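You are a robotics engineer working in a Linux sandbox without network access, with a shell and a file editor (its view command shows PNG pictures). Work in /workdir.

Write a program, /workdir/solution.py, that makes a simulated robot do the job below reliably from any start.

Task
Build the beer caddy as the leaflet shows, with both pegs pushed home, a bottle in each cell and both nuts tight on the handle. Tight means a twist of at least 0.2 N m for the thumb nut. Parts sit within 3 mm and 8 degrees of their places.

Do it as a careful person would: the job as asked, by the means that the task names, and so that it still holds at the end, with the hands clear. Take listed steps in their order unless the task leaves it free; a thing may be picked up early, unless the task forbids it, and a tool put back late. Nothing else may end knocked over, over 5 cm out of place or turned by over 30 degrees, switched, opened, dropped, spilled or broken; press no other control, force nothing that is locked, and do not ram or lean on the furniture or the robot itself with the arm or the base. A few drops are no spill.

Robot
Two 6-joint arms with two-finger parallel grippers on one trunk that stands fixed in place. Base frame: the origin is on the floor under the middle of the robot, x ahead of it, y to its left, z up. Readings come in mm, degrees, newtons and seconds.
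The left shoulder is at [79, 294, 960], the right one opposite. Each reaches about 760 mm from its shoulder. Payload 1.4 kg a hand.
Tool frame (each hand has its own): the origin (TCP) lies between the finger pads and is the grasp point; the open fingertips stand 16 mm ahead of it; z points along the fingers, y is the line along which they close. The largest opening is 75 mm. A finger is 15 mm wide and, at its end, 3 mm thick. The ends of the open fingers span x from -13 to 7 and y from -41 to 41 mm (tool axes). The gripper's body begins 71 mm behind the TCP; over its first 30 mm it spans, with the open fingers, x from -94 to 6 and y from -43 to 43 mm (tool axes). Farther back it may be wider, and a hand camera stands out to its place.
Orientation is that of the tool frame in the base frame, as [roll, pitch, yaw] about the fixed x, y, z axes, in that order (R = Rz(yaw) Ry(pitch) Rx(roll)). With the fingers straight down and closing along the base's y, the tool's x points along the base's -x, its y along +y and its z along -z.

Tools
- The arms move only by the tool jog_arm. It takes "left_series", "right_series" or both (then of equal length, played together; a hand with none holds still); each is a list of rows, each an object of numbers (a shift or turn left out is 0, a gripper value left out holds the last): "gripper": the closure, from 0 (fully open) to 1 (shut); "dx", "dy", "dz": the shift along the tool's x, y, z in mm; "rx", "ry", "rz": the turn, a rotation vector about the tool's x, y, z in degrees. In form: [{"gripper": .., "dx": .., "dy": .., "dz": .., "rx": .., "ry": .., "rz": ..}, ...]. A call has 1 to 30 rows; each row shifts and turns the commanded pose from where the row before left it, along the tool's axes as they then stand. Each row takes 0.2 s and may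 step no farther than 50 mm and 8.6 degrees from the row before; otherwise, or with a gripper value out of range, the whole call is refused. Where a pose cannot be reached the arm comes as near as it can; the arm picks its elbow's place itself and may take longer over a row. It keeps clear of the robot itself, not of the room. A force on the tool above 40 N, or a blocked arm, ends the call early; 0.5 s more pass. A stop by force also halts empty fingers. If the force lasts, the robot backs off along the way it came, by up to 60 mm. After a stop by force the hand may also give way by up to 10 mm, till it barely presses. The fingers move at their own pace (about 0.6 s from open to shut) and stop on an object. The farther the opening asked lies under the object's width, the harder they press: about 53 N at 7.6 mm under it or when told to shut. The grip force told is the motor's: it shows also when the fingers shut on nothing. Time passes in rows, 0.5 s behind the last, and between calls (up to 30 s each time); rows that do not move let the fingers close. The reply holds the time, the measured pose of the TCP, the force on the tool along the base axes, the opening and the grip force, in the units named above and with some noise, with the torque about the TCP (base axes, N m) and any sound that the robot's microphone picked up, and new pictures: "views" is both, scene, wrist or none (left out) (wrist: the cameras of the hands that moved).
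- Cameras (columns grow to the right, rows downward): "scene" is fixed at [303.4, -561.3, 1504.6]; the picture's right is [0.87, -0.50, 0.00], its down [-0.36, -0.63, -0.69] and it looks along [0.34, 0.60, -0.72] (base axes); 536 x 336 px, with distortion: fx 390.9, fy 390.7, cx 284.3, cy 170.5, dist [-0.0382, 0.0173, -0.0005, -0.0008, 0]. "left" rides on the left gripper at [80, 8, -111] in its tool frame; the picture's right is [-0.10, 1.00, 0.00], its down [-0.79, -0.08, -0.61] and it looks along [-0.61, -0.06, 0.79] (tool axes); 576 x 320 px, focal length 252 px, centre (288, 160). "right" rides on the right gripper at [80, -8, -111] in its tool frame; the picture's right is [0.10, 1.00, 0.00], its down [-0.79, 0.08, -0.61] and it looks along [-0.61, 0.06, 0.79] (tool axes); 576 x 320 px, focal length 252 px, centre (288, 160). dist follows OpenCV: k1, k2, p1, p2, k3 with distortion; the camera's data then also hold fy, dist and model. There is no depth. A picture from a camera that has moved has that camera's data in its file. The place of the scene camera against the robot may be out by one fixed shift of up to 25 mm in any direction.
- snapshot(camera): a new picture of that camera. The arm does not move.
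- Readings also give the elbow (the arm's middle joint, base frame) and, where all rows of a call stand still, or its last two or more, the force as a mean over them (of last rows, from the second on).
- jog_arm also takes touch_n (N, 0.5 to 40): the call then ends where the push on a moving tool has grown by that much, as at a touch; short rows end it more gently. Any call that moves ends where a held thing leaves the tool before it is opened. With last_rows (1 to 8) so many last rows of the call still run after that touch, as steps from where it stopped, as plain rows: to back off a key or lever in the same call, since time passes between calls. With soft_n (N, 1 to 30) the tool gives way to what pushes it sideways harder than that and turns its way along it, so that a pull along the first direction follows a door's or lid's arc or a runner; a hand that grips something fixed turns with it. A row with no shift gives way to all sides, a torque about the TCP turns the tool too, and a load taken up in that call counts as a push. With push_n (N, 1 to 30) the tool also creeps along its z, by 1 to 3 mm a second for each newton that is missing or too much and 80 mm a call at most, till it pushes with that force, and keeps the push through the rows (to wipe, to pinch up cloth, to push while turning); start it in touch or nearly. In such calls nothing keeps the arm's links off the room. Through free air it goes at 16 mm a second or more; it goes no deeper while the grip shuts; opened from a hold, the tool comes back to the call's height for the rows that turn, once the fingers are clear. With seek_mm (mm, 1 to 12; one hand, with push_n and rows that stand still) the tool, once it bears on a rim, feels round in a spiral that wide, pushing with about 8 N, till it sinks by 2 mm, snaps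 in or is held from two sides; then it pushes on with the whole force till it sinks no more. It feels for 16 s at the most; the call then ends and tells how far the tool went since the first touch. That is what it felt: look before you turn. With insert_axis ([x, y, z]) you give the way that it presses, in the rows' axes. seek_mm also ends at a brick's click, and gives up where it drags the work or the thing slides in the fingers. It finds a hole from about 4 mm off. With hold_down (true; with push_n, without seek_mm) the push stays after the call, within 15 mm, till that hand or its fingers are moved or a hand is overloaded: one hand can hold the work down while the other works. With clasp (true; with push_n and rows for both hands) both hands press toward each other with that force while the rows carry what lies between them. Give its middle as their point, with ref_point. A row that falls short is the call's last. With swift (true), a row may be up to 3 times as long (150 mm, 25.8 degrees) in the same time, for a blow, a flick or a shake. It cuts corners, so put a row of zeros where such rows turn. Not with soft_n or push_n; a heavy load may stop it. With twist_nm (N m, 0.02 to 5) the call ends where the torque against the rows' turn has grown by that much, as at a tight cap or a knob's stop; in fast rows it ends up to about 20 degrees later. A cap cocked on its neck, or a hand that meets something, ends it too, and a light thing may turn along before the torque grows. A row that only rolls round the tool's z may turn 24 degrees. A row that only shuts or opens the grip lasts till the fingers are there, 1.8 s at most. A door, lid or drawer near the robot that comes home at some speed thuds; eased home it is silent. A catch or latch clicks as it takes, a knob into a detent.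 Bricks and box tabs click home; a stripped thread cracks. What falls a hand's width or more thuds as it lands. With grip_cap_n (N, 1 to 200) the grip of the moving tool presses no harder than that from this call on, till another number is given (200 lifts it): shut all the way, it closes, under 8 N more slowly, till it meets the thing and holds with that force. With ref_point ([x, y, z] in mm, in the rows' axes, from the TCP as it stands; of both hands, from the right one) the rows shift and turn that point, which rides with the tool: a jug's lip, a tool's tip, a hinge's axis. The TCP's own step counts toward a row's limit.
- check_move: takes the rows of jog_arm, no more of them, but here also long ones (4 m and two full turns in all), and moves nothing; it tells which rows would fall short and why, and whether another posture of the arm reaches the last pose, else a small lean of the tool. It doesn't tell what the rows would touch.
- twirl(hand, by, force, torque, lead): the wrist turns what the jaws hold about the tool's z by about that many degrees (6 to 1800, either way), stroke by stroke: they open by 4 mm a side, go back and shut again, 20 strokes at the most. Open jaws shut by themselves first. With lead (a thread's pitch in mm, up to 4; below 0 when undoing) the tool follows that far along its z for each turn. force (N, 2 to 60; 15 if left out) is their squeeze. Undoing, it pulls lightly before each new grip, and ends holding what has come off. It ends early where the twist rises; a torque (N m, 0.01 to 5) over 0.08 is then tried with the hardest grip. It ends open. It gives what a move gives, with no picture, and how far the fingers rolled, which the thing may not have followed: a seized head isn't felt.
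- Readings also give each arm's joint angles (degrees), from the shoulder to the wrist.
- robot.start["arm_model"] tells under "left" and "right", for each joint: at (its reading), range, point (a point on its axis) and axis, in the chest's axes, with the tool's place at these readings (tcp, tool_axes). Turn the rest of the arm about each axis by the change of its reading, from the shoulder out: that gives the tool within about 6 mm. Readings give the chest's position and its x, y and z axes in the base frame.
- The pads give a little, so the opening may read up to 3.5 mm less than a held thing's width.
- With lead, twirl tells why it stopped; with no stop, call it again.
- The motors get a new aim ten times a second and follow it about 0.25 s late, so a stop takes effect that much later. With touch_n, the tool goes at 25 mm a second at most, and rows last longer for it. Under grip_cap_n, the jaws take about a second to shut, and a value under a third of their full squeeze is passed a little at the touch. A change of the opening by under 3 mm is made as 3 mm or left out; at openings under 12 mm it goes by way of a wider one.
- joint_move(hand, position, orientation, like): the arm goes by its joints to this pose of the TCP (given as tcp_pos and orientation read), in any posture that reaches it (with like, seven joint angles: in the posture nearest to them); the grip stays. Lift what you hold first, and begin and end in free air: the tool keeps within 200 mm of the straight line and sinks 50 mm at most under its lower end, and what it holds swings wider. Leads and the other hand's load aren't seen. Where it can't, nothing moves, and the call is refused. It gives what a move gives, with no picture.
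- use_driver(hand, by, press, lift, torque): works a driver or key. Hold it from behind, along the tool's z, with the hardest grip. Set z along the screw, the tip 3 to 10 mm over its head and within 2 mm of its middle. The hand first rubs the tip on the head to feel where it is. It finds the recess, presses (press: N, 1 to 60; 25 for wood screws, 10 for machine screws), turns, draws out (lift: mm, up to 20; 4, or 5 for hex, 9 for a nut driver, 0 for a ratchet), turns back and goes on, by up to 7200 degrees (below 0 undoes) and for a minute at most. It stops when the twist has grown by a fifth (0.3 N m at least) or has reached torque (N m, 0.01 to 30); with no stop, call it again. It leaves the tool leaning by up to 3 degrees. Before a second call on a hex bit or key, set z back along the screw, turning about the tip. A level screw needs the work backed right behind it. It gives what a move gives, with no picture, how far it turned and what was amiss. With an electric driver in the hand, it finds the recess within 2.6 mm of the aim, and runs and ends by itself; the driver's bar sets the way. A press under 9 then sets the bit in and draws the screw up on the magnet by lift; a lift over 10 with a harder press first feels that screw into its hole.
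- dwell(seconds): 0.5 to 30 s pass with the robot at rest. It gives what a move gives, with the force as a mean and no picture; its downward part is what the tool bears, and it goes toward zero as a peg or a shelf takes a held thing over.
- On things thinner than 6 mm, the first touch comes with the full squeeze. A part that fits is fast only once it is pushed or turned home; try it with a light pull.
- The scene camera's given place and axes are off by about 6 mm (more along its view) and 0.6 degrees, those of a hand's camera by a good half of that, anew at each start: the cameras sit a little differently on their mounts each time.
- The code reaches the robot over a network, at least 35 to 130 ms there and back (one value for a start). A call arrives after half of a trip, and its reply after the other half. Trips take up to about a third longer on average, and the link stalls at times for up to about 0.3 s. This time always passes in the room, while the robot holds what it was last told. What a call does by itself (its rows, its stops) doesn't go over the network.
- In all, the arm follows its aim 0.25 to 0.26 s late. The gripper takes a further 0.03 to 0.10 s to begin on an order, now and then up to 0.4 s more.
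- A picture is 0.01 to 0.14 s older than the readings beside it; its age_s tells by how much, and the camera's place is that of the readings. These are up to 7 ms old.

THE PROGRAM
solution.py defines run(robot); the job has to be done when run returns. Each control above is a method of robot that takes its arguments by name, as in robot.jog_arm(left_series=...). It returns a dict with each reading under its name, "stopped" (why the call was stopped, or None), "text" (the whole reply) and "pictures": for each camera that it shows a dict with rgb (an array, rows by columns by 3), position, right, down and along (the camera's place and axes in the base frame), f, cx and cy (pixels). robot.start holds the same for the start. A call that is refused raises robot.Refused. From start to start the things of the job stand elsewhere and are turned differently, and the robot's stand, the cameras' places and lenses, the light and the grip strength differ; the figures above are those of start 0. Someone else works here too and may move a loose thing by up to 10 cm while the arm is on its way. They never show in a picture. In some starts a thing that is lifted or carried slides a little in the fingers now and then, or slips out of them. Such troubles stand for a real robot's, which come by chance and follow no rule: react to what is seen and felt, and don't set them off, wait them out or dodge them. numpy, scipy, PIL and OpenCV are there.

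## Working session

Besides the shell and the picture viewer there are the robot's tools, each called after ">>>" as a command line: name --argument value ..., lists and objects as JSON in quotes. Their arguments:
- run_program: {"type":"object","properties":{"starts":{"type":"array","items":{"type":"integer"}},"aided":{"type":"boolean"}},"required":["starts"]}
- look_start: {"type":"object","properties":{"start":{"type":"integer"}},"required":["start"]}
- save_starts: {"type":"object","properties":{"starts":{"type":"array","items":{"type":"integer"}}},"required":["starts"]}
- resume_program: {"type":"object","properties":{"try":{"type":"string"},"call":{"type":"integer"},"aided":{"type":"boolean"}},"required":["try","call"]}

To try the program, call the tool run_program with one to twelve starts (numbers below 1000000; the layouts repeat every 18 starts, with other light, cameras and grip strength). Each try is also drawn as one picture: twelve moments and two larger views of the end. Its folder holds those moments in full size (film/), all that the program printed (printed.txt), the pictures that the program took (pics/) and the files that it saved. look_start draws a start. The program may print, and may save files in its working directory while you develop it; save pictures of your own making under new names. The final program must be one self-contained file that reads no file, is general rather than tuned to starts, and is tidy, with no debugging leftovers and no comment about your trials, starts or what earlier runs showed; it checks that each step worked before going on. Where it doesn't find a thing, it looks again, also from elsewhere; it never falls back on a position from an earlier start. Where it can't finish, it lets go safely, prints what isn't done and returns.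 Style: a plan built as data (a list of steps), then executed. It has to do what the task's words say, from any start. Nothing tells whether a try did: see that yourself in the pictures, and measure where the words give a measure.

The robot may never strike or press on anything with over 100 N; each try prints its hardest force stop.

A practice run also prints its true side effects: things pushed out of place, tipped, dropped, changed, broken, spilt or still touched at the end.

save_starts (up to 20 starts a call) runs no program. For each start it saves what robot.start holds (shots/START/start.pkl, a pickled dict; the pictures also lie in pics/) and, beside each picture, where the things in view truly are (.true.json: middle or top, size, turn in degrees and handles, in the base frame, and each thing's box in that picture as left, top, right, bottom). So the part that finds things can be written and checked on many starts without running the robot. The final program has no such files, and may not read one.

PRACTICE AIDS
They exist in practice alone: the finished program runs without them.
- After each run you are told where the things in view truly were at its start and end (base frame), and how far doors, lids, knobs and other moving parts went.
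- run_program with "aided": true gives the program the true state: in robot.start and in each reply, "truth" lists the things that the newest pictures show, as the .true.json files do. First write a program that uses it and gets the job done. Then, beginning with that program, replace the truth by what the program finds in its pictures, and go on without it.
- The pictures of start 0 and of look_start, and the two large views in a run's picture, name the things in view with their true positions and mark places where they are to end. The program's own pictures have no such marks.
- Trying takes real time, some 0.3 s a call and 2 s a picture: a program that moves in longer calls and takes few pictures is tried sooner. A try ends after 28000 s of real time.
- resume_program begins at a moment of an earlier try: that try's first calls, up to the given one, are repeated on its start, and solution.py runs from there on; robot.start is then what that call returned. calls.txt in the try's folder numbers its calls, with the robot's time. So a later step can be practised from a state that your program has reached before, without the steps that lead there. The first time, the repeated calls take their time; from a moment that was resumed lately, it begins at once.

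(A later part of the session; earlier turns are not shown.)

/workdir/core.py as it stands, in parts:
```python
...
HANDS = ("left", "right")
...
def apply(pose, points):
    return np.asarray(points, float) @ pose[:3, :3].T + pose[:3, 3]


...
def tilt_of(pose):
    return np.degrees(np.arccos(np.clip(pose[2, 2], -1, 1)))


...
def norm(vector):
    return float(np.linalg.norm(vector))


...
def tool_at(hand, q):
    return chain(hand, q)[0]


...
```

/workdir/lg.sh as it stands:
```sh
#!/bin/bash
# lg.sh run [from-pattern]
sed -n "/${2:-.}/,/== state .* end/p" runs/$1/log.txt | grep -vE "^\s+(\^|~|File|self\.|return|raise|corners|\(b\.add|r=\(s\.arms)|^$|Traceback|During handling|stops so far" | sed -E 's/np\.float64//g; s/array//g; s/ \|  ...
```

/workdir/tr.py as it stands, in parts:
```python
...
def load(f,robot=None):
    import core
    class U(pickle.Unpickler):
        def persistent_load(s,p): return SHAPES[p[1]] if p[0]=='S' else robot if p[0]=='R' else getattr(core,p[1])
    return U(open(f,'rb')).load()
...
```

View /workdir/v/a.png

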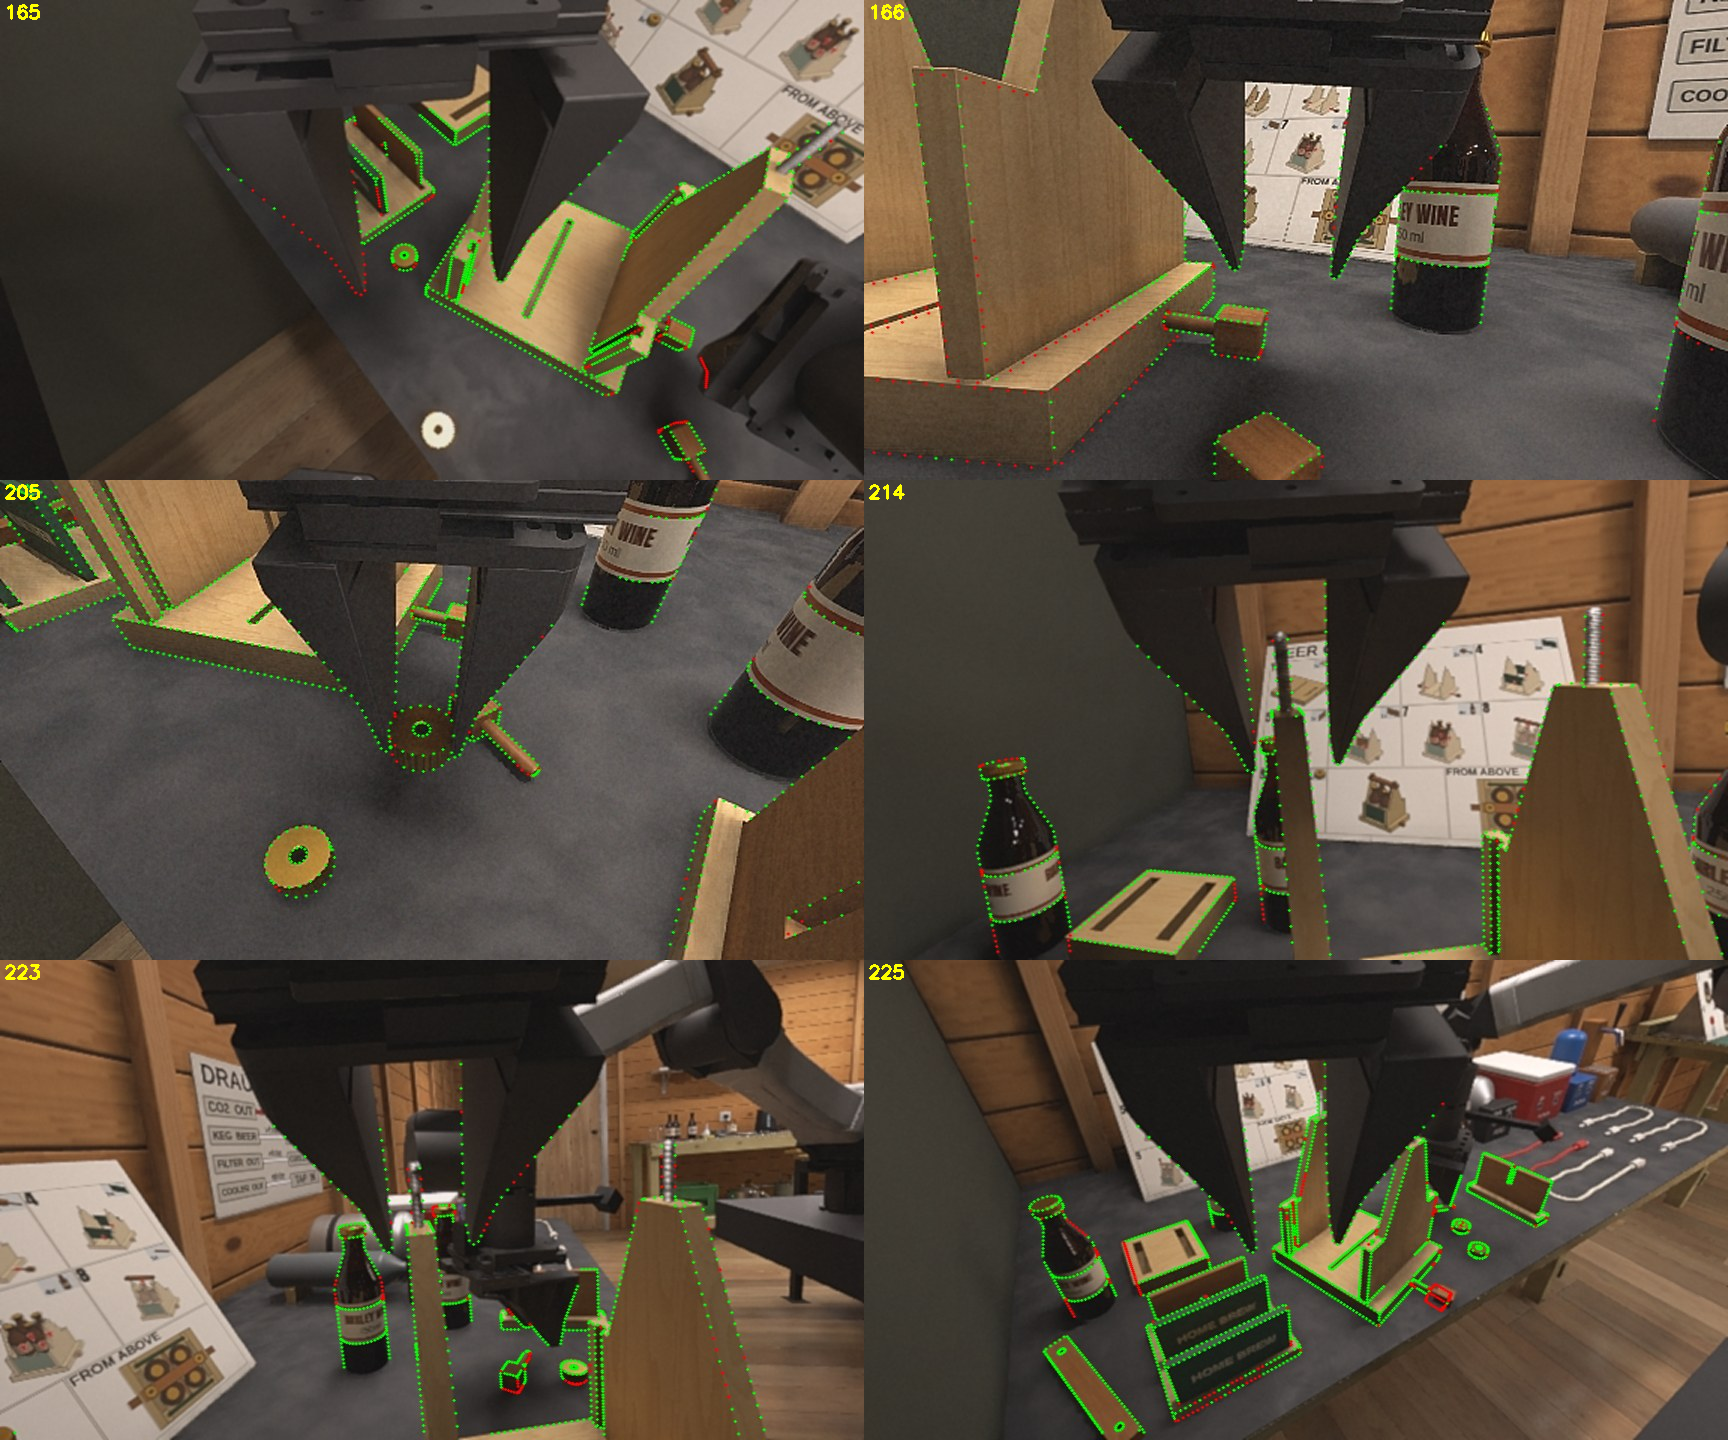

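```bash
cd /workdir && cat > u1.py <<'E'
from tr import *
import sys
for s in (4,5,6,1):
    C=pickle.load(open(f'runs/028_start{s}/calls.pkl','rb'))
    print('start',s); k=0; last=None
    for c in C:
        if len(c['aims'])==2:
            if last is not None and c['n']-last>3: break
            last=c['n']
            T={h:tool_at(h,c['after'][h]) for h in HANDS}
            tip={h:apply(T[h],(0,0,15.7)) for h in HANDS}
            print(c['n'],'gap %.1f'%norm(tip['left']-tip['right']),'mid',((tip['left']+tip['right'])/2).round(1),*[np.array(c['reply'][h+'_ft_force']) for h in HANDS],*[(c['aims'][h][-1]-c['after'][h]).round(1) for h in HANDS])
E
OMP_NUM_THREADS=1 python u1.py
```

```text
start 4
288 gap 280.9 mid [378.1   8.1 751.2] [-0.3  0.4  1.1] [1.8 0.5 0.3] [ 0.2  0.3 -0.6 -0.1 -0.1  0.4] [ 0.2 -1.3  0.4 -0.4 -0.6  0.5]
289 gap 270.0 mid [378.5   6.8 750.8] [-0.6  1.1  0.2] [ 1.3 -0.1  0.4] [ 0.   0.5 -0.6 -0.1 -0.   0.2] [ 0.3 -0.6  0.9 -0.8 -0.1  0.6]
290 gap 257.8 mid [379.5   7.6 750.6] [-0.4 -0.2  0.2] [ 2.9 -0.3 -1. ] [ 0.2  0.5 -0.5 -0.1  0.3  0.4] [ 0.1 -1.8  1.2 -0.9 -0.2  0.6]
291 gap 245.8 mid [379.6   7.5 750.6] [ 0.2  0.4 -0.1] [ 1.9 -0.4 -0.3] [ 0.2  0.3 -0.4 -0.1  0.3  0.3] [ 0.1 -1.7  1.2 -0.8 -0.3  0.5]
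292 gap 235.4 mid [380.2   6.4 750.7] [-1.5  1.8 -0.1] [ 3.4 -1.4 -0.2] [ 0.1  0.3 -0.4 -0.1  0.2  0.3] [ 0.3 -1.8  1.4 -1.1 -0.5  0.7]
293 gap 234.8 mid [380.1   6.7 748.8] [-1.6  2.6  0. ] [ 3.3 -0.8 -0.9] [ 0.3  0.1 -0.8 -0.5 -0.1  0.4] [ 0.8 -1.7  1.3 -0.7 -0.6  0.7]
294 gap 231.7 mid [379.5   6.5 749.4] [-2.9  4.8 -1.4] [ 4.5 -4.9 -1.3] [ 0.3 -1.9 -1.9 -4.2 -2.7  0.2] [ 2.  -1.   0.4  1.  -4.   1. ]
295 gap 231.2 mid [379.3   6.6 749.1] [-2.9  5.2 -2.3] [ 1.9 -4.7  1.6] [ 0.3 -1.9 -1.8 -4.8 -2.1  0.7] [ 2.   0.7  0.1  1.9 -4.4  0.9]
296 gap 228.7 mid [379.2   6.9 749.5] [-4.6  7.3 -2.4] [ 4.5 -9.4  0.8] [ 0.5 -2.5 -2.9 -8.4 -4.7  0.6] [ 3.1  0.8  0.2  2.8 -8.3  0.8]
297 gap 226.1 mid [379.1   7.  750.1] [-6.4 10.2 -3.1] [  5.2 -12.    0.8] [  1.5  -3.   -4.  -12.4  -5.6   1.6] [  4.4   0.7   0.7   3.2 -11.4   2.2]
start 5
305 gap 281.9 mid [389.8   4.6 750.2] [0.4 0.5 0.5] [ 2.1  0.2 -1. ] [ 0.5 -0.3 -0.2 -0.2  0.   0.4] [ 0.5 -0.9 -0.3  0.  -0.5  0.4]
306 gap 271.4 mid [389.7   4.9 750. ] [-1.2  1.7  0.5] [ 2.9 -0.2 -0.8] [ 0.6 -0.1 -0.6 -0.   0.2  0.4] [ 0.4 -1.4  0.9 -0.8  0.1  0.7]
307 gap 261.0 mid [390.2   4.4 751. ] [0.5 0.9 0.7] [ 3.3  0.4 -0.8] [ 0.7  0.  -0.6  0.1  0.3  0.6] [ 0.4 -0.9  0.4 -0.6 -0.   0.7]
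308 gap 246.0 mid [390.8   3.5 750.3] [-1.2 -0.2 -1.1] [ 2.8  0.  -0.2] [ 0.7 -0.2 -0.2  0.3  0.4  0.5] [ 0.3 -1.1  0.4 -0.6 -0.   0.6]
309 gap 236.5 mid [390.7   4.4 748.9] [-1.8  2.4  0.4] [ 2.9 -0.6 -0.8] [ 0.7 -0.2 -0.5  0.3  0.3  0.5] [ 0.4 -1.2  0.8 -0.4 -0.2  0.6]
310 gap 236.1 mid [390.1   4.3 748. ] [-0.4  1.9  0.6] [ 3.2 -0.8 -0.7] [ 0.5 -0.3 -0.9 -0.2  0.2  0.4] [ 0.8 -1.   0.6  0.4 -0.2  0.7]
311 gap 232.6 mid [390.    4.7 748.9] [-3.3  4.3 -1.9] [ 5.6 -4.  -1.6] [ 0.4 -2.4 -2.4 -4.6 -0.7 -0. ] [ 1.9 -0.2  0.1  4.5 -2.8  0.9]
312 gap 232.0 mid [389.3   4.1 748.1] [-3.9  4.  -1.3] [ 5.8 -4.7  1.6] [ 0.7 -2.4 -2.4 -4.9 -0.3  0.3] [ 2.   0.4  0.7  4.1 -2.9  0.8]
313 gap 229.2 mid [389.7   4.8 749.2] [-7.4  6.7 -0.6] [ 9.2 -7.2  0. ] [  0.4  -3.1  -3.4 -10.6  -1.   -0.3] [ 3.2  0.1  0.3  7.  -5.4  1.6]
start 6
298 gap 267.7 mid [444.8 -10.8 758.2] [-1.  -0.8 -0.2] [-2.6 -1.7  0.2] [-0.4  0.6 -0.4 -0.3 -0.8 -0.8] [ 0.1  1.2 -1.6  1.2 -0.4  0.5]
299 gap 253.2 mid [448.7 -11.6 758.8] [-0.2  0.2  0.4] [ 2.  -0.2 -0.2] [ 0.2  0.5 -0.1 -0.2  0.2  0.2] [ 0.3 -1.  -0.4  0.4 -0.2  0.2]
300 gap 239.5 mid [447.9 -11.7 759.3] [-0.8  1.3  0.9] [ 3.5  0.2 -1. ] [ 0.2  0.9 -0.4 -0.2  0.3  0.5] [ 0.3 -0.9 -0.5  0.5 -0.3  0.4]
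301 gap 227.3 mid [446.4 -10.3 757.6] [-1.3  1.7  0.5] [ 1.5  0.9 -0.4] [ 0.2  0.8 -0.5 -0.7 -0.1  0.1] [ 0.2 -1.  -0.3  0.2 -0.2  0.4]
302 gap 225.8 mid [446.  -10.1 755.9] [-1.4  2.  -0.2] [ 3.  -0.5 -1.3] [ 0.4  0.7 -0.7 -1.4 -0.2  0.3] [ 0.7 -1.  -0.2  0.1 -0.4  0.6]
303 gap 222.1 mid [446.2  -9.7 756.9] [-3.2  4.8 -1.1] [ 5.  -5.1  0.2] [ 0.9 -1.4 -2.2 -6.5 -2.8  0.5] [ 2.  -0.7 -0.2  1.8 -3.9  1.3]
304 gap 222.4 mid [446.1  -9.5 756.5] [-4.4  6.2  2.2] [ 5.3 -4.4 -0.8] [ 0.7 -0.  -2.3 -5.  -2.5  0.8] [ 2.  -0.3 -0.8  2.4 -4.4  1.5]
start 1
342 gap 266.2 mid [442.4 112.3 759.5] [-0.8  0.   0.7] [ 3.2  1.2 -1.3] [-0.   0.6 -0.6 -0.3  0.3 -0.2] [ 0.2 -1.5  1.1 -0.8 -0.3  0.2]
343 gap 256.6 mid [443.4 110.4 759.3] [-0.3  0.6  0.3] [1.6 0.5 0.1] [ 0.1  0.5 -0.5 -0.6  0.5 -0. ] [ 0.6 -1.4  1.1 -0.6 -0.3  0.6]
344 gap 243.7 mid [440.3 111.3 757.6] [-0.4  0.8  0.3] [ 1.2  0.3 -0.8] [ 0.1  0.6 -0.3 -0.2  0.6  0.2] [ 0.3 -1.5  1.  -0.9 -0.   0.6]
345 gap 229.1 mid [441.2 111.7 757.8] [-0.6  0.7  0.8] [ 2.1  0.1 -0.6] [-0.2  0.5 -0.6 -0.5  0.2 -0.2] [ 0.3 -1.3  0.6 -0.6  0.1  0.6]
346 gap 219.0 mid [442.6 110.4 757.6] [-0.6  0.3  0.2] [ 3.2  0.1 -1.5] [-0.1  0.4 -0.1 -0.1  0.4  0.2] [ 0.6 -1.2  0.7 -0.6 -0.2  0.7]
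347 gap 212.4 mid [444.5 109.1 755.9] [-0.9  0.4  0.9] [ 2.3 -1.3  0.5] [ 0.   0.5 -0.5 -0.5  0.4 -0.1] [ 1.   0.4  0.6  0.1 -0.3  0.8]
348 gap 210.5 mid [445.2 108.2 756.4] [-0.5  0.4  0.4] [ 2.3 -0.7 -1. ] [ 0.1  0.5 -0.3  0.   0.4  0.4] [ 1.  -1.6  0.5  0.8 -1.5  0.7]
349 gap 197.6 mid [446.8 108.9 758.6] [-3.8  2.1  0.4] [ 5.  -3.  -1.7] [ 0.4  0.2 -0.9 -2.2 -0.9  0.2] [ 2.4 -1.4  1.   1.9 -5.4  1.5]
350 gap 197.8 mid [446.5 109.2 756.2] [-4.4  4.7  1.9] [ 4.8 -5.3 -1.1] [ 0.9  0.4 -1.  -3.2 -1.8  0.7] [ 2.8 -1.4  0.9  0.7 -5.   1.9]
351 gap 202.3 mid [447.3 107.8 755.2] [-0.3  1.1 -1. ] [-0.6 -1.1  1.1] [-0.   0.  -0.1  0.1 -0.4 -0.3] [ 0.3 -0.  -0.1 -0.  -0.3  0.3]
```

```bash
cd /workdir && W=190 ./lg.sh 028_start2 "step 10 True" | grep -v "look " | head -70
```

```text
== state 452 t=864.2 step 10 True
[452 864s] grasp ('left', 'bottle', ([620., -98., 740.]), (1.7))
[452 864s] rest right
 move 456 left rows 30 err [ 0.6 -1.4 3.7] [-0.2 -0.5 -0. ] F [0.4 0.3 0.3] w 50.2
 STOP 462 stopped in row 8 (left hand): the arm was blocked; the commanded pose is now the measured one
TROUBLE 11 Stopped('an arm was stopped: stopped in row 8 (left hand): the arm was blocked; the commanded pose is now the measured one') add>fetch>take>line>follow>follow>send>send
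== state 462 t=884.9 trouble 11
recover bottle
 STOP 463 stopped in row 3 (left hand): the arm was blocked; the commanded pose is now the measured one
TROUBLE in recover Stopped('an arm was stopped: stopped in row 3 (left hand): the arm was blocked; the commanded pose is now the measured one') recover>withdraw>follow>follow>send>send
recover bottle
 STOP 464 stopped in row 3 (left hand): the arm was blocked; the commanded pose is now the measured one
TROUBLE in recover Stopped('an arm was stopped: stopped in row 3 (left hand): the arm was blocked; the commanded pose is now the measured one') recover>withdraw>follow>follow>send>send
recover None
 move 465 left rows 2 err [ 9.2 -4.3 22.1] [-2.9 -4.2 0.2] F [-3.4 2.3 -5. ] w 28.1
[467 890s] set_down (([580., 34., 740.]), -25)
 STOP 468 stopped in row 11 (left hand): the arm was blocked; the commanded pose is now the measured one
TROUBLE in recover Stopped('an arm was stopped: stopped in row 11 (left hand): the arm was blocked; the commanded pose is now the measured one') recover>park>set_down>reach>travel>follow>fol
recover bottle
[470 897s] fit ('left', 'bottle')
 move 472 left rows 53 err [-0.3 2.7 16.8] [-2.4 -3.5 0.6] F [-3.3 2.9 -3.4] w 28.1
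 before watch togo 108.1 off [-11.4 -4.2 0. ] turn [-0.6 4.3 1. ] sd [1.55 6.09 1.98 2.03 0.29 0.5 ]
 move 474 right rows 18 err [1.6 4.8 1.9] [ 0.4 -0.6 1.1] F [-1.1 0. -0.7] w 22.0
 after watch togo 106.3 off [-7.6 -8.2 0. ] turn [-0.9 3.3 1.2] sd [0.35 0.23 0.37 0.12 0.15 0.4 ]
 move 476 left rows 8 err [-2.8 1.2 15.1] [-2.1 -3.7 -0. ] F [ 0.7 0.6 -3.7] w 28.1
 move 478 left rows 5 err [-1. -1. 12.8] [-1.3 -2.1 0.5] F [-0.7 -0.3 -3.2] w 28.1
 move 480 left rows 4 err [-2.6 -0.9 9.6] [-1.4 -1.9 0.2] F [-4.9 1.4 -4.6] w 28.1
 move 481 left rows 4 err [-2. -0.2 10.1] [-1.4 -2.2 -0.2] F [-3. 0.6 -3.4] w 28.1
 move 482 left rows 4 err [-1.2 -0.6 9.5] [-1.4 -2.3 -0.2] F [-3.2 1.1 -5. ] w 28.1
 lead_in [-1 1 1] togo 82.7 off [-7.7 -1.1 0. ] turn [-0.7 2.6 -0.1] sd [0.5 0.43 0.47 0.12 0.16 0.49]
 press 483 rows 4 goal 78.7 f 0.5 -> togo 83.9 off [-7.6 -3.5 0. ] turn [-1.1 2.5 0.1] F [-1.6 0.1 -4.4]
 press 484 rows 22 goal 81.9 f 1.3 -> togo 86.8 off [-8. -5.4 0. ] turn [-1.3 2.1 0.4] F [ 0.8 0.4 -4.8]
 press 485 rows 22 goal 84.8 f 1.6 -> togo 87.6 off [-8.6 -9.4 0. ] turn [-2. 2.4 0.8] F [ 2.7 -1.2 -3.3]
 press 486 rows 22 goal 85.6 f 1.9 -> togo 83.7 off [-7.6 -9.9 0. ] turn [-2.2 2.2 0.6] F [ 2.1 0.2 -3.5]
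 press 487 rows 5 goal 75.7 f 0.5 -> togo 80.4 off [-9.2 -6.3 0. ] turn [-1.1 2.5 0.5] F [-0.6 0.2 -2.7]
 press 488 rows 22 goal 78.4 f 1.3 -> togo 80.0 off [-9.1 -7.4 0. ] turn [-1.6 2.7 0.6] F [ 2.9 0.3 -3.8]
 press 489 rows 22 goal 78.0 f 1.6 -> togo 78.2 off [-9.2 -9.4 0. ] turn [-1.8 2.6 1. ] F [-0.9 0.6 -4.6]
 press 490 rows 22 goal 76.2 f 1.9 -> togo 74.7 off [ -6.9 -11.2 0. ] turn [-2. 2. 1.] F [ 2. -0.3 -3.3]
 press 491 rows 5 goal 68.0 f 0.5 -> togo 71.9 off [-9.6 -7. 0. ] turn [-1.2 2.6 0.6] F [ 0.4 0.3 -2.7]
 press 492 rows 22 goal 69.9 f 1.3 -> togo 71.0 off [-9.7 -7.5 0. ] turn [-1.6 2.7 0.6] F [ 1.2 0.4 -3.7]
 press 493 rows 22 goal 69.0 f 1.6 -> togo 71.6 off [-9.4 -9.2 0. ] turn [-1.9 2.6 0.6] F [ 0.4 -0.3 -4. ]
 press 494 rows 22 goal 69.6 f 1.9 -> togo 69.3 off [-9.1 -8.9 0. ] turn [-1.7 2.1 0.5] F [ 0.6 -0.1 -4.9]
 press 495 rows 5 goal 61.3 f 0.5 -> togo 67.7 off [-11.1 -4.7 0. ] turn [-1. 2.4 0.5] F [ 0.3 1.2 -0.3]
 press 496 rows 22 goal 65.7 f 1.3 -> togo 69.3 off [-11.2 -6.8 0. ] turn [-1.4 2.8 0.3] F [ 1.1 0.7 -4.5]
 press 497 rows 22 goal 67.3 f 1.6 -> togo 69.6 off [-10.8 -9.7 0. ] turn [-1.8 3. 0.8] F [ 2.3 -1.2 -3.8]
 press 498 rows 22 goal 67.6 f 1.9 -> togo 69.3 off [-10.4 -12.5 0. ] turn [-1.9 2.6 1.2] F [ 1.7 -0.6 -3. ]
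 press 499 rows 22 goal 67.3 f 2.2 -> togo 69.2 off [ -6.8 -10.5 0. ] turn [-1.7 2.2 0.6] F [ 2.4 0. -2.6]
 press 500 rows 22 goal 67.2 f 2.5 -> togo 69.0 off [ -7.7 -11.2 0. ] turn [-1.7 2.5 0.7] F [ 1.5 -0.3 -2.6]
 move 502 left rows 6 err [2.7 4.2 9.5] [-1.6 -3.6 0.8] F [ 0.3 0. -5.3] w 28.1
 before watch togo 100.7 off [-9.9 -9.5 0. ] turn [-1.5 3.7 0.8] sd [0.7 6.01 1.64 2. 0.2 0.52]
 move 504 right rows 6 err [1.5 4.8 3.3] [ 0.3 -0. 0.8] F [0.9 1.3 0.6] w 22.0
 after watch togo 102.8 off [ -5.6 -11.6 0. ] turn [-3.2 1.9 0.8] sd [0.38 0.25 0.18 0.12 0.15 0.36]
 move 506 left rows 6 err [ 1.4 2.5 12.4] [-1.5 -2.5 0.3] F [-0.7 1.2 -3.1] w 28.1
 move 508 left rows 5 err [ 1.2 0.9 10.3] [-1.5 -2.3 0.1] F [ 0.5 0.7 -1.8] w 28.1
 move 510 left rows 4 err [1.6 1.6 8.9] [-1.2 -2.2 0.3] F [-1.8 1.1 -4. ] w 28.1
 move 511 left rows 3 err [1.5 1.3 8.8] [-1.2 -2.3 0.2] F [-2.4 2.2 -4. ] w 28.1
 move 512 left rows 3 err [1.4 0.3 6. ] [-0.9 -2.4 0. ] F [-2.5 2. -4.2] w 28.1
 lead_in [-1 1 1] togo 79.4 off [-7.6 -4.4 0. ] turn [-1.1 2.3 0. ] sd [0.5 0.38 0.34 0.11 0.16 0.37]
 press 513 rows 4 goal 75.4 f 0.5 -> togo 75.7 off [-7.5 -3.8 0. ] turn [-0.9 1.8 0.2] F [-0.4 1. -2.5]
 press 514 rows 5 goal 68.0 f 0.5 -> togo 71.0 off [-7.7 -3.9 0. ] turn [-0.7 1.8 0. ] F [-1.1 0.3 -3.3]
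 press 515 rows 6 goal 60.0 f 0.5 -> togo 69.6 off [-12.2 0.1 0. ] turn [-0.9 2.3 -0.5] F [-3.2 1.7 -3.3]
 press 516 rows 22 goal 67.6 f 1.3 -> togo 71.2 off [-13. -1.8 0. ] turn [-0.8 2.9 -0.3] F [ 1.1 0.4 -2.8]
 press 517 rows 22 goal 69.2 f 1.6 -> togo 71.1 off [-13.1 -4.3 0. ] turn [-1.3 2.8 -0.1] F [ 1.6 -0.3 -2.7]
 press 518 rows 22 goal 69.1 f 1.9 -> togo 71.5 off [-13.2 -5. 0. ] turn [-1.4 2.5 -0.2] F [ 1.7 0.2 -3.4]
 press 519 rows 22 goal 69.5 f 2.2 -> togo 71.3 off [-14. -5.1 0. ] turn [-1.6 2.8 -0.4] F [ 3. 0. -2.2]
 press 520 rows 22 goal 69.3 f 2.5 -> togo 70.8 off [-13.2 -6.9 0. ] turn [-1.7 2.8 -0. ] F [ 0.4 -0.6 -3.7]
 move 522 left rows 7 err [ 2. -0.6 -0.1] [-1.3 -2.3 0.3] F [-0.3 0. -6.5] w 28.1
 before watch togo 91.2 off [-9.9 -3.1 0. ] turn [-0.7 2.6 0.4] sd [0.91 5.89 1.68 2.01 0.22 0.4 ]
 move 524 right rows 7 err [2.1 3.5 1.1] [ 0.1 -0.5 0.4] F [-0.9 -0.4 0.6] w 22.0
 after watch togo 94.7 off [-7.9 -6.4 0. ] turn [-1.7 1.4 0.3] sd [0.39 0.31 0.3 0.2 0.16 0.25]
```

```bash
cd /workdir && cat src/p6_planning.py
```

```text
# ---------------------------------------------------------------- room to move, ways and viewpoints

LEVERS = np.array([8.0, 8.0, 7.0, 4.5, 3.2, 2.2])  # mm that the hand goes for a degree of each joint
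ARMS_APART = 26.0  # the robot keeps this much more between its arms
TRUNK = (Shape().box((-300, 60), span(440), (0, 1100), ROBOT).box((-300, 163), span(1100), (780, 874), ROBOT)
         .box((0, 118), span(104, 300), (874, 1002), ROBOT).box((0, 118), span(104, -300), (874, 1002), ROBOT).finish())
# From the slat rack's middle: the bench; the wall, leaflet and brewing gear that border the work;
# and the space in which a bottle may stand that has not been found.
BENCH = Shape().box((-112, 600), (-1500, 225), (-60, -9), GREY).finish()
BORDER = (Shape().box((-600, 600), (225, 300), (-700, 900), GREY).box((520, 600), (-1500, 225), (0, 900), GREY)
          .prism([(345, 0), (440, 300), (520, 300), (520, 0)], 1, -500, 90, GREY)
          .box((178, 520), (-1500, -594), (0, 135), GREY).box((215, 520), (-1500, -680), (0, 300), GREY)
          .box((-80, 178), (-1500, -612), (0, 18), GREY).finish())
UNSEEN = Shape().box(*WORKTOP.T, (0, 168), GREY).finish()


@functools.cache
def skin(shape, spacing):
    """Points all over a shape's surface."""
    points = [shape.corners]
    for piece in shape.solids:
        for a, b, c in piece.corners[ConvexHull(piece.corners).simplices]:
            n = int(2 * max(norm(a - b), norm(b - c), norm(c - a)) / spacing) + 1
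            i, j = np.triu_indices(n + 1)
            points.append(a + np.outer(i, b - a) / n + np.outer(j - i, c - a) / n)
    points = np.vstack(points)
    first = np.unique(np.floor(points / spacing), axis=0, return_index=True)[1]
    return np.unique(np.vstack([shape.corners, points[first]]).round(1), axis=0)


def skins(bodies, spacing=11.0):
    return [apply(pose, skin(shape, spacing)) for shape, pose in bodies]


class Solids:
    """Bodies packed for quick questions about distances and lines of sight."""

    def __init__(self, bodies):
        pieces = [(number, piece, pose) for number, (shape, pose) in enumerate(bodies)
                  for piece in shape.solids if piece.material != HOLE]
        normals = [piece.normals @ pose[:3, :3].T for _, piece, pose in pieces]
        offsets = [piece.offsets + turned @ pose[:3, 3] for (_, piece, pose), turned in zip(pieces, normals)]
        corners = [apply(pose, piece.corners) for _, piece, pose in pieces]
        self.low, self.high = np.array([c.min(0) for c in corners]), np.array([c.max(0) for c in corners])
        self.size, self.owner = len(bodies), np.array([number for number, *_ in pieces])
        self.counts = np.array([len(turned) for turned in normals])
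        self.planes = np.c_[np.vstack(normals), -np.concatenate(offsets)].astype(np.float32)

    def near(self, points, reach):
        chosen = ((self.low < points.max(0) + reach) & (self.high > points.min(0) - reach)).all(1)
        counts = self.counts[chosen]
        return self.owner[chosen], self.planes[np.repeat(chosen, self.counts)], np.cumsum(counts) - counts

    def gaps(self, points, most=40.0):
        """For each body, how near the nearest of the points comes to it."""
        owner, planes, starts = self.near(points, most)
        gaps = np.full(self.size, most)
        if len(starts):
            heights = planes[:, :3] @ points.T.astype(np.float32) + planes[:, 3:]
            np.minimum.at(gaps, owner, np.maximum.reduceat(heights, starts).min(1))
        return gaps

    def in_sight(self, eye, points):
        _, planes, starts = self.near(np.vstack([points, eye]), 0)
        if not len(starts):
            return np.ones(len(points), bool)
        rate = planes[:, :3] @ (points - eye - 2 * unit(points - eye)).T.astype(np.float32)
        cross = -(planes[:, :3] @ eye + planes[:, 3])[:, None] / np.where(np.abs(rate) < 1e-6, 1e-6, rate)
        entry = np.maximum.reduceat(np.where(rate < 0, cross, 0), starts)
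        leave = np.minimum.reduceat(np.where(rate >= 0, cross, 1), starts)
        return ~(np.maximum(entry, 0) < np.minimum(leave, 1)).any(0)


class Room:
    """The space that one arm has among all that it must not touch.

    loaded: with what the hand carries; others: the joint angles to reckon with for the other arm."""

    def __init__(self, world, hand, opening=None, ignore=(), extra=(), loaded=True, others=None):
        self.world, self.hand, held = world, hand, world.held(hand)
        self.load = [(held.shape, held.pose)] if held and loaded else []
        self.gripper = gripper_bodies(hand, world.opening[hand] if opening is None else opening)
        self.parts = skins(self.gripper + self.load)
        self.things = [thing for thing in world.things if thing is not held and thing not in ignore]
        self.bodies = [(thing.shape, world.pose(thing)) for thing in self.things] + list(extra)
        arm = [body for joints in ([world.joints[other(hand)]] if others is None else others)
               for body in world.arm_bodies(other(hand), joints, world.opening[other(hand)])]
        self.other_arm = slice(len(self.bodies), len(self.bodies) + len(arm))
        self.bodies += arm
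        if world.bench is not None:
            self.bodies += [(BORDER, world.bench), (BENCH, world.bench)]
        unseen = [(UNSEEN, world.bench)] * (len(world.all("bottle")) < 4)
        if world.bench is None:
            unseen = [(UNSEEN, raised(AHEAD, 75))]
        self.solids, self.trunk = Solids(self.bodies + unseen), Solids([(TRUNK, frame())])
        self.overlooked = None

    def overlook(self, thing):
        """Until further notice, this thing is the one to be touched."""
        self.overlooked = self.things.index(thing) if thing in self.things else None

    def gaps(self, joints):
        tool = self.world.tool_for(self.hand, joints)
        _, places, axes = chain(self.hand, joints + self.world.offsets[self.hand])
        wrist = apply(link_frame(places[3], places[4], axes[1]), skin(SHAPES["wrist"], 16.0))
        links = np.vstack([np.linspace(places[2], places[3], 7), places[4], (places[3] + places[4]) / 2])
        most = 40.0 + ARMS_APART * (self.other_arm.stop > self.other_arm.start)
        gaps = [self.solids.gaps(apply(tool, points), most) for points in self.parts]
        gaps = np.min(gaps + [self.solids.gaps(links, most + 42) - 42, self.solids.gaps(wrist, most + 6) - 6], axis=0)
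        gaps[self.other_arm] -= ARMS_APART
        if self.overlooked is not None:
            gaps[self.overlooked] = gaps.max()
        as_read = apply(tool_at(self.hand, joints), np.vstack(self.parts[2:4]))  # the robot guards its body by the readings
        return np.append(gaps, min(self.trunk.gaps(as_read)[0] + 2, self.trunk.gaps(links, 85.0)[0] - 45))

    def clearance(self, joints):
        return float(self.gaps(joints).min())

    def judge(self, tools, margin=4.0):
        """The cost of having the tool at these poses, and the loose things that are in its way."""
        joints = [self.world.joints_to(self.hand, tool) for tool in tools]
        spare = min(map(joint_room, joints))
        if spare < margin - 1.5:
            return np.inf, []
        gaps = np.min([self.gaps(angles) for angles in joints], axis=0)
        loose = [n for n, thing in enumerate(self.things) if is_loose(thing) and gaps[n] < margin + 3]
        free = np.delete(gaps, loose).min()
        cost = 4 / (min(spare, 20) + 1) + 6 / min(free, 20) + 3 * len(loose) if free >= margin else np.inf
        return cost, [self.things[n] for n in loose]

    def way_out(self, joints, enough=24.0):
        """Joint angles along the straight line that best leads the hand out of a tight place."""
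        tool, now = self.world.tool_for(self.hand, joints), self.gaps(joints)
        best, back = (min(now.min(), enough), []), -tool[:3, 2]
        for direction in unit(np.vstack([back, UP, back + UP, back + UP + lift(ring(1.5, 8), 2, 0)])):
            way = []
            while len(way) < 15 and best[0] < enough - len(way) / 5:
                way = way + [self.world.joints_to(self.hand, shifted(tool, 10 * (len(way) + 1) * direction))]
                gaps = self.gaps(way[-1])
                if joint_room(way[-1]) < min(joint_room(joints), 0) or (gaps < np.minimum(now, 7) - 1.5).any():
                    break
                best = max(best, (min(gaps.min(), enough) - len(way) / 5, way), key=lambda entry: entry[0])
        return best[1]

    def way(self, start, goal):
        """Joint angles that lead from start to goal by straight stretches, as clear of everything as can be."""
        if joint_room(goal) < -1.5:
            raise NoWay(f"the {self.hand} arm does not reach so far")
        out, back = [start] + self.way_out(start, 18), [goal] + self.way_out(goal, 18)
        way = self.search(start, goal, 22.0, 0)
        for margin in (22.0, 10.0):
            middle = None if way else self.search(out[-1], back[-1], margin, 400)
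            way = out[:-1] + middle + back[-2::-1] if middle else way
        if not way:
            raise NoWay(f"the {self.hand} arm has no free way")
        return way

    def search(self, start, goal, margin, turns):
        ends = [(end, self.gaps(end) - 1.5) for end in (start, goal)]

        def tilt(joints):
            return tilt_of(self.world.tool_for(self.hand, joints) @ self.load[0][1]) if self.load else 0

        def reach(a, b):
            """How far along the stretch from a to b the arm is free."""
            length, share = max(norm((b - a) * LEVERS), 1e-6), 0.0
            while share < 1:
                joints = a + share * (b - a)
                need = np.min([gaps + margin / 150 * norm((joints - end) * LEVERS) for end, gaps in ends], axis=0)
                spare = (self.gaps(joints) - np.minimum(need, margin)).min()
                if spare < 0 or tilt(joints) > most_tilt:
                    return max(share - 20 / length, 0.0)
                share += (spare + 6) / length
            return 1.0

        most_tilt = max(tilt(start), tilt(goal)) + 25
        if reach(start, goal) == 1:
            return [start, goal]
        trees, random = ([[start]], [[goal]]), self.world.random
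        for turn in range(turns):
            aim = self.detour(start, goal, turn)
            branches = []
            for tree in trees[::1 if turn % 2 else -1]:
                branch = min(tree, key=lambda way: norm((way[-1] - aim) * LEVERS))
                share = reach(branch[-1], aim)
                aim = branch[-1] + share * (aim - branch[-1])
                branches.append(branch + [aim])
                if share > 0:
                    tree.append(branches[-1])
            if share == 1:
                first, second = branches[::1 if turn % 2 else -1]
                return shortened(first + second[-2::-1], reach, random)
        return None

    def detour(self, start, goal, turn):
        """Joint angles to try a way through: mostly higher than the straight stretch, wider each turn."""
        random = self.world.random
        tool = between(tool_at(self.hand, start), tool_at(self.hand, goal), np.clip(random.uniform(-0.3, 1.3), 0, 1))
        size = random.uniform(0.2, 1) * min(1 + turn / 60, 3)
        shift = size * (random.normal(size=3) * 45 + 70 * UP)
        tool = frame(tool[:3, 3] + shift, from_rotvec(size * random.normal(size=3) * [5, 5, 12]) @ tool[:3, :3])
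        return np.clip(joints_for(self.hand, tool), JOINT_LOW + [3, 3, 26, 3, 8, 3], JOINT_HIGH - [3, 3, 3, 3, 8, 3])


def shortened(way, reach, random):
    for _ in range(4):
        corners = [way[0]]
        for here, after in zip(way[1:], way[2:]):
            corners += [here] * bool(reach(corners[-1], after) < 1)
        way = corners + way[-1:]
        if len(way) <= 3:
            break
        i = random.integers(len(way) - 3)
        middle = (way[i + 1] + way[i + 2]) / 2
        if reach(way[i], middle) == 1 and reach(middle, way[i + 3]) == 1:
            way[i + 1:i + 3] = [middle]
    return way


class Outlook:
    """Chooses from where a hand's camera is to look."""

    def __init__(self, world, hand, **room):
        self.world, self.hand, self.room = world, hand, Room(world, hand, **room)
        self.mount, self.solids = world.camera[hand].pose, Solids(Room(world, hand).bodies + [(TRUNK, frame())])
        self.screen = Solids([(shape, inv(self.mount) @ pose) for shape, pose in self.room.gripper[:3] + self.room.load])

    def shown(self, camera, points):
        local = apply(inv(camera), points)
        shown = (np.abs(local[:, :2]) < local[:, 2:] * [1.05, 0.57]).all(1) & (local[:, 2] > 50)
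        shown[shown] = self.screen.in_sight(np.zeros(3), local[shown])
        shown[shown] = self.solids.in_sight(camera[:3, 3], points[shown])
        return shown

    def telling(self, camera, thing, point):
        """The information that a picture would give on a thing's shift and turn at a point."""
        pose = self.world.pose(thing)
        places, tangents, labels = thing.shape.edge_points(apply(inv(pose), camera[:3, 3]))
        places, tangents = apply(pose, places), tangents @ pose[:3, :3].T
        shown = self.shown(camera, places)
        rays, labels = places[shown] - camera[:3, 3], labels[shown]
        pull = np.cross(unit(rays), tangents[shown]) * 252 / (rays @ camera[:3, 2:3])
        effect = np.c_[pull, np.radians(np.cross(places[shown] - point, pull))]
        weight = thing.shape.spacing / 10 / (0.12 + 0.015 * np.bincount(labels, minlength=1)[labels])
        return (effect.T * weight) @ effect + np.eye(6) * 1e-3

    def choose(self, point, cost, farthest=420):
        """Joint angles from which the camera faces a point, in the order of their cost."""
        world, random, found = self.world, self.world.random, []

        def judge(sight):
            azimuth, elevation, distance, across, down, roll = sight
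            line = rot("z", azimuth) @ rot("y", elevation)
            turn = line @ rot("y", 90) @ rot("z", 90 + roll) @ rot("y", across) @ rot("x", down)
            camera = frame(point - distance * line[:, 0], turn)
            joints = world.joints_to(self.hand, camera @ inv(self.mount))
            if joint_room(joints) > 4 and distance > 110 and self.room.clearance(joints) > 24:
                way = norm((joints - world.joints[self.hand]) * LEVERS)
                found.append((cost(camera) + way / 4000, tuple(sight), joints))

        for _ in range(4000):
            if len(found) < 50:
                judge(random.uniform([-120, 5, 130, -38, -22, -40], [120, 85, farthest, 38, 22, 40]))
        for _ in range(70 * bool(found)):
            best = sorted(found, key=lambda entry: entry[0])[random.integers(min(3, len(found)))]
            judge(best[1] + random.normal(size=6) * [8, 6, 20, 8, 6, 10])
        return [joints for *_, joints in sorted(found, key=lambda entry: entry[0])]

    def on_pair(self, thing, bases, point, weights):
        """Views that tell most on how a thing's point stands to the others; weights tell what matters."""
        known = np.linalg.inv(self.world.doubt(thing, bases[0], point) + np.eye(6) * 1e-4)

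        def cost(camera):
            noise = np.linalg.inv(self.telling(camera, thing, point))
            noise += np.linalg.inv(sum(self.telling(camera, base, point) for base in bases))
            ray = point - camera[:3, 3]
            noise[:3, :3] += (ray @ ray * np.eye(3) + 30 * np.outer(ray, ray)) * 0.0005 ** 2
            return np.log(np.diag(np.linalg.inv(known + np.linalg.inv(noise))) @ np.square(weights)) / 2

        return self.choose(point, cost)

    def on_points(self, points, weights):
        """Views that show most of some points, and from near."""
        def cost(camera):
            nearness = np.minimum(330 / np.linalg.norm(points - camera[:3, 3], axis=1), 1) ** 2
            return -np.log((weights * nearness) @ self.shown(camera, points) + 1e-3)

        return self.choose(points[self.world.random.choice(len(points), p=weights / weights.sum())], cost)
```

```bash
cd /workdir && cat > u2.py <<'E'
from tr import *
import sys
C=pickle.load(open(f'runs/{sys.argv[1]}/calls.pkl','rb')); a,b=map(int,sys.argv[2:4])
for c in C:
    if a<=c['n']<=b:
        for h in c['aims']:
            T=tool_at(h,c['after'][h])
            print(c['n'],h[0],len(c['aims'][h]),'q',c['after'][h].round(1),'aim-q',(c['aims'][h][-1]-c['after'][h]).round(1),'p',T[:3,3].round(),'tilt %.0f'%tilt_of(T),'F',np.array(c['reply'][h+'_ft_force']),np.array(c['reply'][h+'_ft_torque']),c['reply'][h+'_gripper_width'])
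E
OMP_NUM_THREADS=1 python u2.py 028_start2 452 483 | sed -E 's/ +/ /g'; sed -n 455,470p runs/028_start2/calls.txt | cut -c1-250
```

```text
453 r 20 q [ -8.4 -18.5 101.9 79.3 79.3 -29.7] aim-q [-0.5 -0.2 0.2 0.4 0.4 0.1] p [ 267. -321. 1056.] tilt 160 F [0.6 0.1 0.6] [ 0. -0.03 0.01] 22.0
456 l 31 q [35.2 45.4 70.3 0. 87.1 -2.3] aim-q [ 0.2 0.5 1.5 -1.5 0.2 0.3] p [589. -82. 949.] tilt 116 F [0.4 0.3 0.3] [0.01 0. 0. ] 50.2
458 l 6 q [35.5 53.4 59.6 2.9 87.4 -1.5] aim-q [ 0.3 0.7 -0.2 0.5 0.2 0.5] p [608. -99. 933.] tilt 116 F [-2.2 1. -0.3] [ 0. 0.02 -0.02] 50.2
460 l 6 q [35.8 58.9 51.7 5.2 87.7 -1.4] aim-q [ 0.1 0.9 -0.7 0.9 0.2 0.6] p [ 619. -110. 922.] tilt 116 F [-2.6 1.8 -0.6] [ 0. 0. -0.01] 50.2
461 l 2 q [35.8 58.9 51.5 5.3 87.9 -1.1] aim-q [ 0.1 0.8 -0.6 0.8 -0. 0.3] p [ 620. -110. 922.] tilt 116 F [-3.5 1.2 -0.2] [-0.01 0.04 -0.01] 28.1
465 l 3 q [35.8 54.8 45.5 17.5 88.1 -1.2] aim-q [ 0.4 0.6 -2.9 1.5 0. 0.4] p [ 609. -101. 977.] tilt 118 F [-3.4 2.3 -5. ] [ 0. -0.02 -0.03] 28.1
472 l 54 q [ 25.6 26.3 75.8 30.3 34.8 -44.5] aim-q [ 0.6 2.9 -5.2 1.5 -1.6 -1. ] p [ 470. -28. 1050.] tilt 113 F [-3.3 2.9 -3.4] [ 0.2 0.14 -0.03] 28.1
474 r 19 q [19.8 8.5 98.7 56. 76.3 83.4] aim-q [-0.3 0.3 -0.1 -0.2 -0.2 0.7] p [381. -97. 989.] tilt 158 F [-1.1 0. -0.7] [ 0.02 -0.01 0.03] 22.0
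476 l 9 q [ 26.4 25.8 79.6 26.8 34.6 -45.3] aim-q [ 0.4 0.8 -4.2 1. -2.5 -1.1] p [ 464. -33. 1038.] tilt 112 F [ 0.7 0.6 -3.7] [0.18 0.13 0.02] 28.1
478 l 6 q [ 25.6 25.9 82.2 23. 33.1 -43.5] aim-q [-0.3 1.6 -2.1 -0.7 -2.9 -1.4] p [ 466. -30. 1029.] tilt 111 F [-0.7 -0.3 -3.2] [0.17 0.17 0. ] 28.1
480 l 5 q [ 25.5 26.6 81.3 23.8 33.1 -43.8] aim-q [-0.4 1.9 -4.2 1.6 -1.7 -2.2] p [ 468. -31. 1027.] tilt 111 F [-4.9 1.4 -4.6] [0.14 0.18 0.02] 28.1
481 l 5 q [ 25.4 26.8 80.8 24.6 32.8 -44.7] aim-q [-0.3 1.8 -3.8 1. -1.8 -1.5] p [ 468. -30. 1028.] tilt 111 F [-3. 0.6 -3.4] [0.11 0.17 0.01] 28.1
482 l 5 q [ 25.4 27. 80.6 24.5 32.9 -44.7] aim-q [-0. 1.9 -3.9 1.3 -1.5 -1.6] p [ 469. -31. 1027.] tilt 111 F [-3.2 1.1 -5. ] [ 0.12 0.15 -0.04] 28.1
483 l 4 q [ 25.4 27. 80.2 25.1 33.3 -44.8] aim-q [-0.3 2.1 -3.3 0.8 -1.5 -1.5] p [ 471. -30. 1029.] tilt 112 F [-1.6 0.1 -4.4] [ 0.08 0.18 -0.05] 28.1
455 876.6 s jog_arm
456 877.3 s jog_arm
457 877.4 s snapshot
458 879.2 s jog_arm
459 879.3 s snapshot
460 881.1 s jog_arm
461 882.3 s jog_arm
462 884.9 s jog_arm
463 886.6 s jog_arm
464 888.3 s jog_arm
465 889.5 s jog_arm
466 889.5 s snapshot
467 889.6 s snapshot
468 896.8 s jog_arm
469 896.9 s snapshot
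470 897.0 s snapshot
```

```bash
cd /workdir && ls runs/028_start2 | grep -E '^o04[5-8]' | tr '\n' ' '; cat src/p1_geometry.py | sed -n 100,198p
```

```text
o0451.jpg o0452.jpg o0454.jpg o0457.jpg o0459.jpg o0466.jpg o0467.jpg o0469.jpg o0470.jpg o0473.jpg o0475.jpg o0477.jpg o0479.jpg     return np.degrees(np.arctan2(pose[1, 0], pose[0, 0]))


def tilt_of(pose):
    return np.degrees(np.arccos(np.clip(pose[2, 2], -1, 1)))


def wrap(degrees, period=360.0):
    return (degrees + period / 2) % period - period / 2


def norm(vector):
    return float(np.linalg.norm(vector))


def unit(vectors):
    return vectors / np.maximum(np.linalg.norm(vectors, axis=-1, keepdims=True), 1e-9)


def pointing(yaw=0.0, pitch=0.0, roll=0.0):
    """Tool axes with the fingers down, then swung forward by pitch and turned by yaw."""
    return rot("z", yaw) @ rot("y", -pitch) @ rot("x", roll) @ np.diag([-1.0, 1.0, -1.0])


# ---------------------------------------------------------------- the arms' kinematics

JOINT_LOW = np.array([-148.0, -88.0, 2.0, -88.0, 2.0, -118.0])
JOINT_HIGH = np.array([173.0, 118.0, 161.0, 88.0, 178.0, 118.0])
FLANGE_TO_TOOL = np.array([[0.0, 0.0, 1.0], [0.0, 1.0, 0.0], [-1.0, 0.0, 0.0]])
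WRIST_TO_TCP = np.array([166.3, 0.0, -44.0])
UPPER_ARM, FOREARM, WRIST_LINK = 264.0, np.array([245.0, 0.0, 60.0]), 74.0


def side_of(hand):
    return 1.0 if hand == "left" else -1.0


def other(hand):
    return HANDS[hand == "left"]


def arm_base(hand):
    return np.array([60.0, 300.0 * side_of(hand), 960.0])


def chain(hand, q):
    """The tool's pose, and each joint's place and axis, at the joint angles q."""
    s = side_of(hand)
    r1 = rot("z", -s * q[0])
    r2 = r1 @ rot("y", q[1])
    r3 = r2 @ rot("y", q[2] - 90)
    r4 = r3 @ rot("y", q[3])
    r5 = r4 @ rot("z", s * (q[4] - 90))
    r6 = r5 @ rot("x", -s * q[5])
    base = arm_base(hand)
    shoulder = base + 20 * r1[:, 0]
    elbow = shoulder + UPPER_ARM * r2[:, 2]
    bend = elbow + r3 @ FOREARM
    wrist = bend + WRIST_LINK * r4[:, 0]
    tool = frame(wrist + r6 @ WRIST_TO_TCP, r6 @ FLANGE_TO_TOOL)
    places = np.array([base, shoulder, elbow, bend, wrist, wrist])
    axes = np.array([-s * UP, r1[:, 1], r1[:, 1], r1[:, 1], s * r4[:, 2], -s * r5[:, 0]])
    return tool, places, axes


def link_frame(start, end, axis):
    along = unit(end - start)
    return frame((start + end) / 2, np.c_[along, axis, np.cross(along, axis)])


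def tool_at(hand, q):
    return chain(hand, q)[0]


def joints_for(hand, tool):
    """Joint angles for a pose of the tool; beyond the reach, those of the straight arm."""
    s = side_of(hand)
    flange = tool[:3, :3] @ FLANGE_TO_TOOL.T
    wrist = tool[:3, 3] - flange @ WRIST_TO_TCP - arm_base(hand)
    swing = np.degrees(np.arctan2(wrist[1], wrist[0]))
    local = rot("z", -swing) @ flange
    side = np.degrees(np.arcsin(np.clip(local[1, 0], -1, 1)))
    dip = np.arctan2(-local[2, 0], local[0, 0])
    rest = (rot("y", np.degrees(dip)) @ rot("z", side)).T @ local
    roll = np.degrees(np.arctan2(rest[2, 1], rest[1, 1]))
    out = np.hypot(wrist[0], wrist[1]) - 20 - WRIST_LINK * np.cos(dip)
    up = wrist[2] + WRIST_LINK * np.sin(dip)
    a, b, d = UPPER_ARM, norm(FOREARM), max(np.hypot(out, up), 20.0)
    lean = np.arctan2(out, up) - np.arccos(np.clip((a * a + d * d - b * b) / (2 * a * d), -1, 1))
    elbow = np.arccos(np.clip((d * d - a * a - b * b) / (2 * a * b), -1, 1)) + np.arctan2(60, 245)
    q2, q3 = np.degrees(lean), np.degrees(elbow)
    return np.array([-s * swing, q2, q3, np.degrees(dip) - q2 - q3 + 90, 90 + s * side, -s * roll])


def joint_room(q):
    """Degrees that are left to the nearest joint stop or to a straight elbow."""
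    room = np.minimum(q - JOINT_LOW, JOINT_HIGH - q)
    room[2] = min(room[2], (q[2] - 24.0) / 2)
    return room.min()
```

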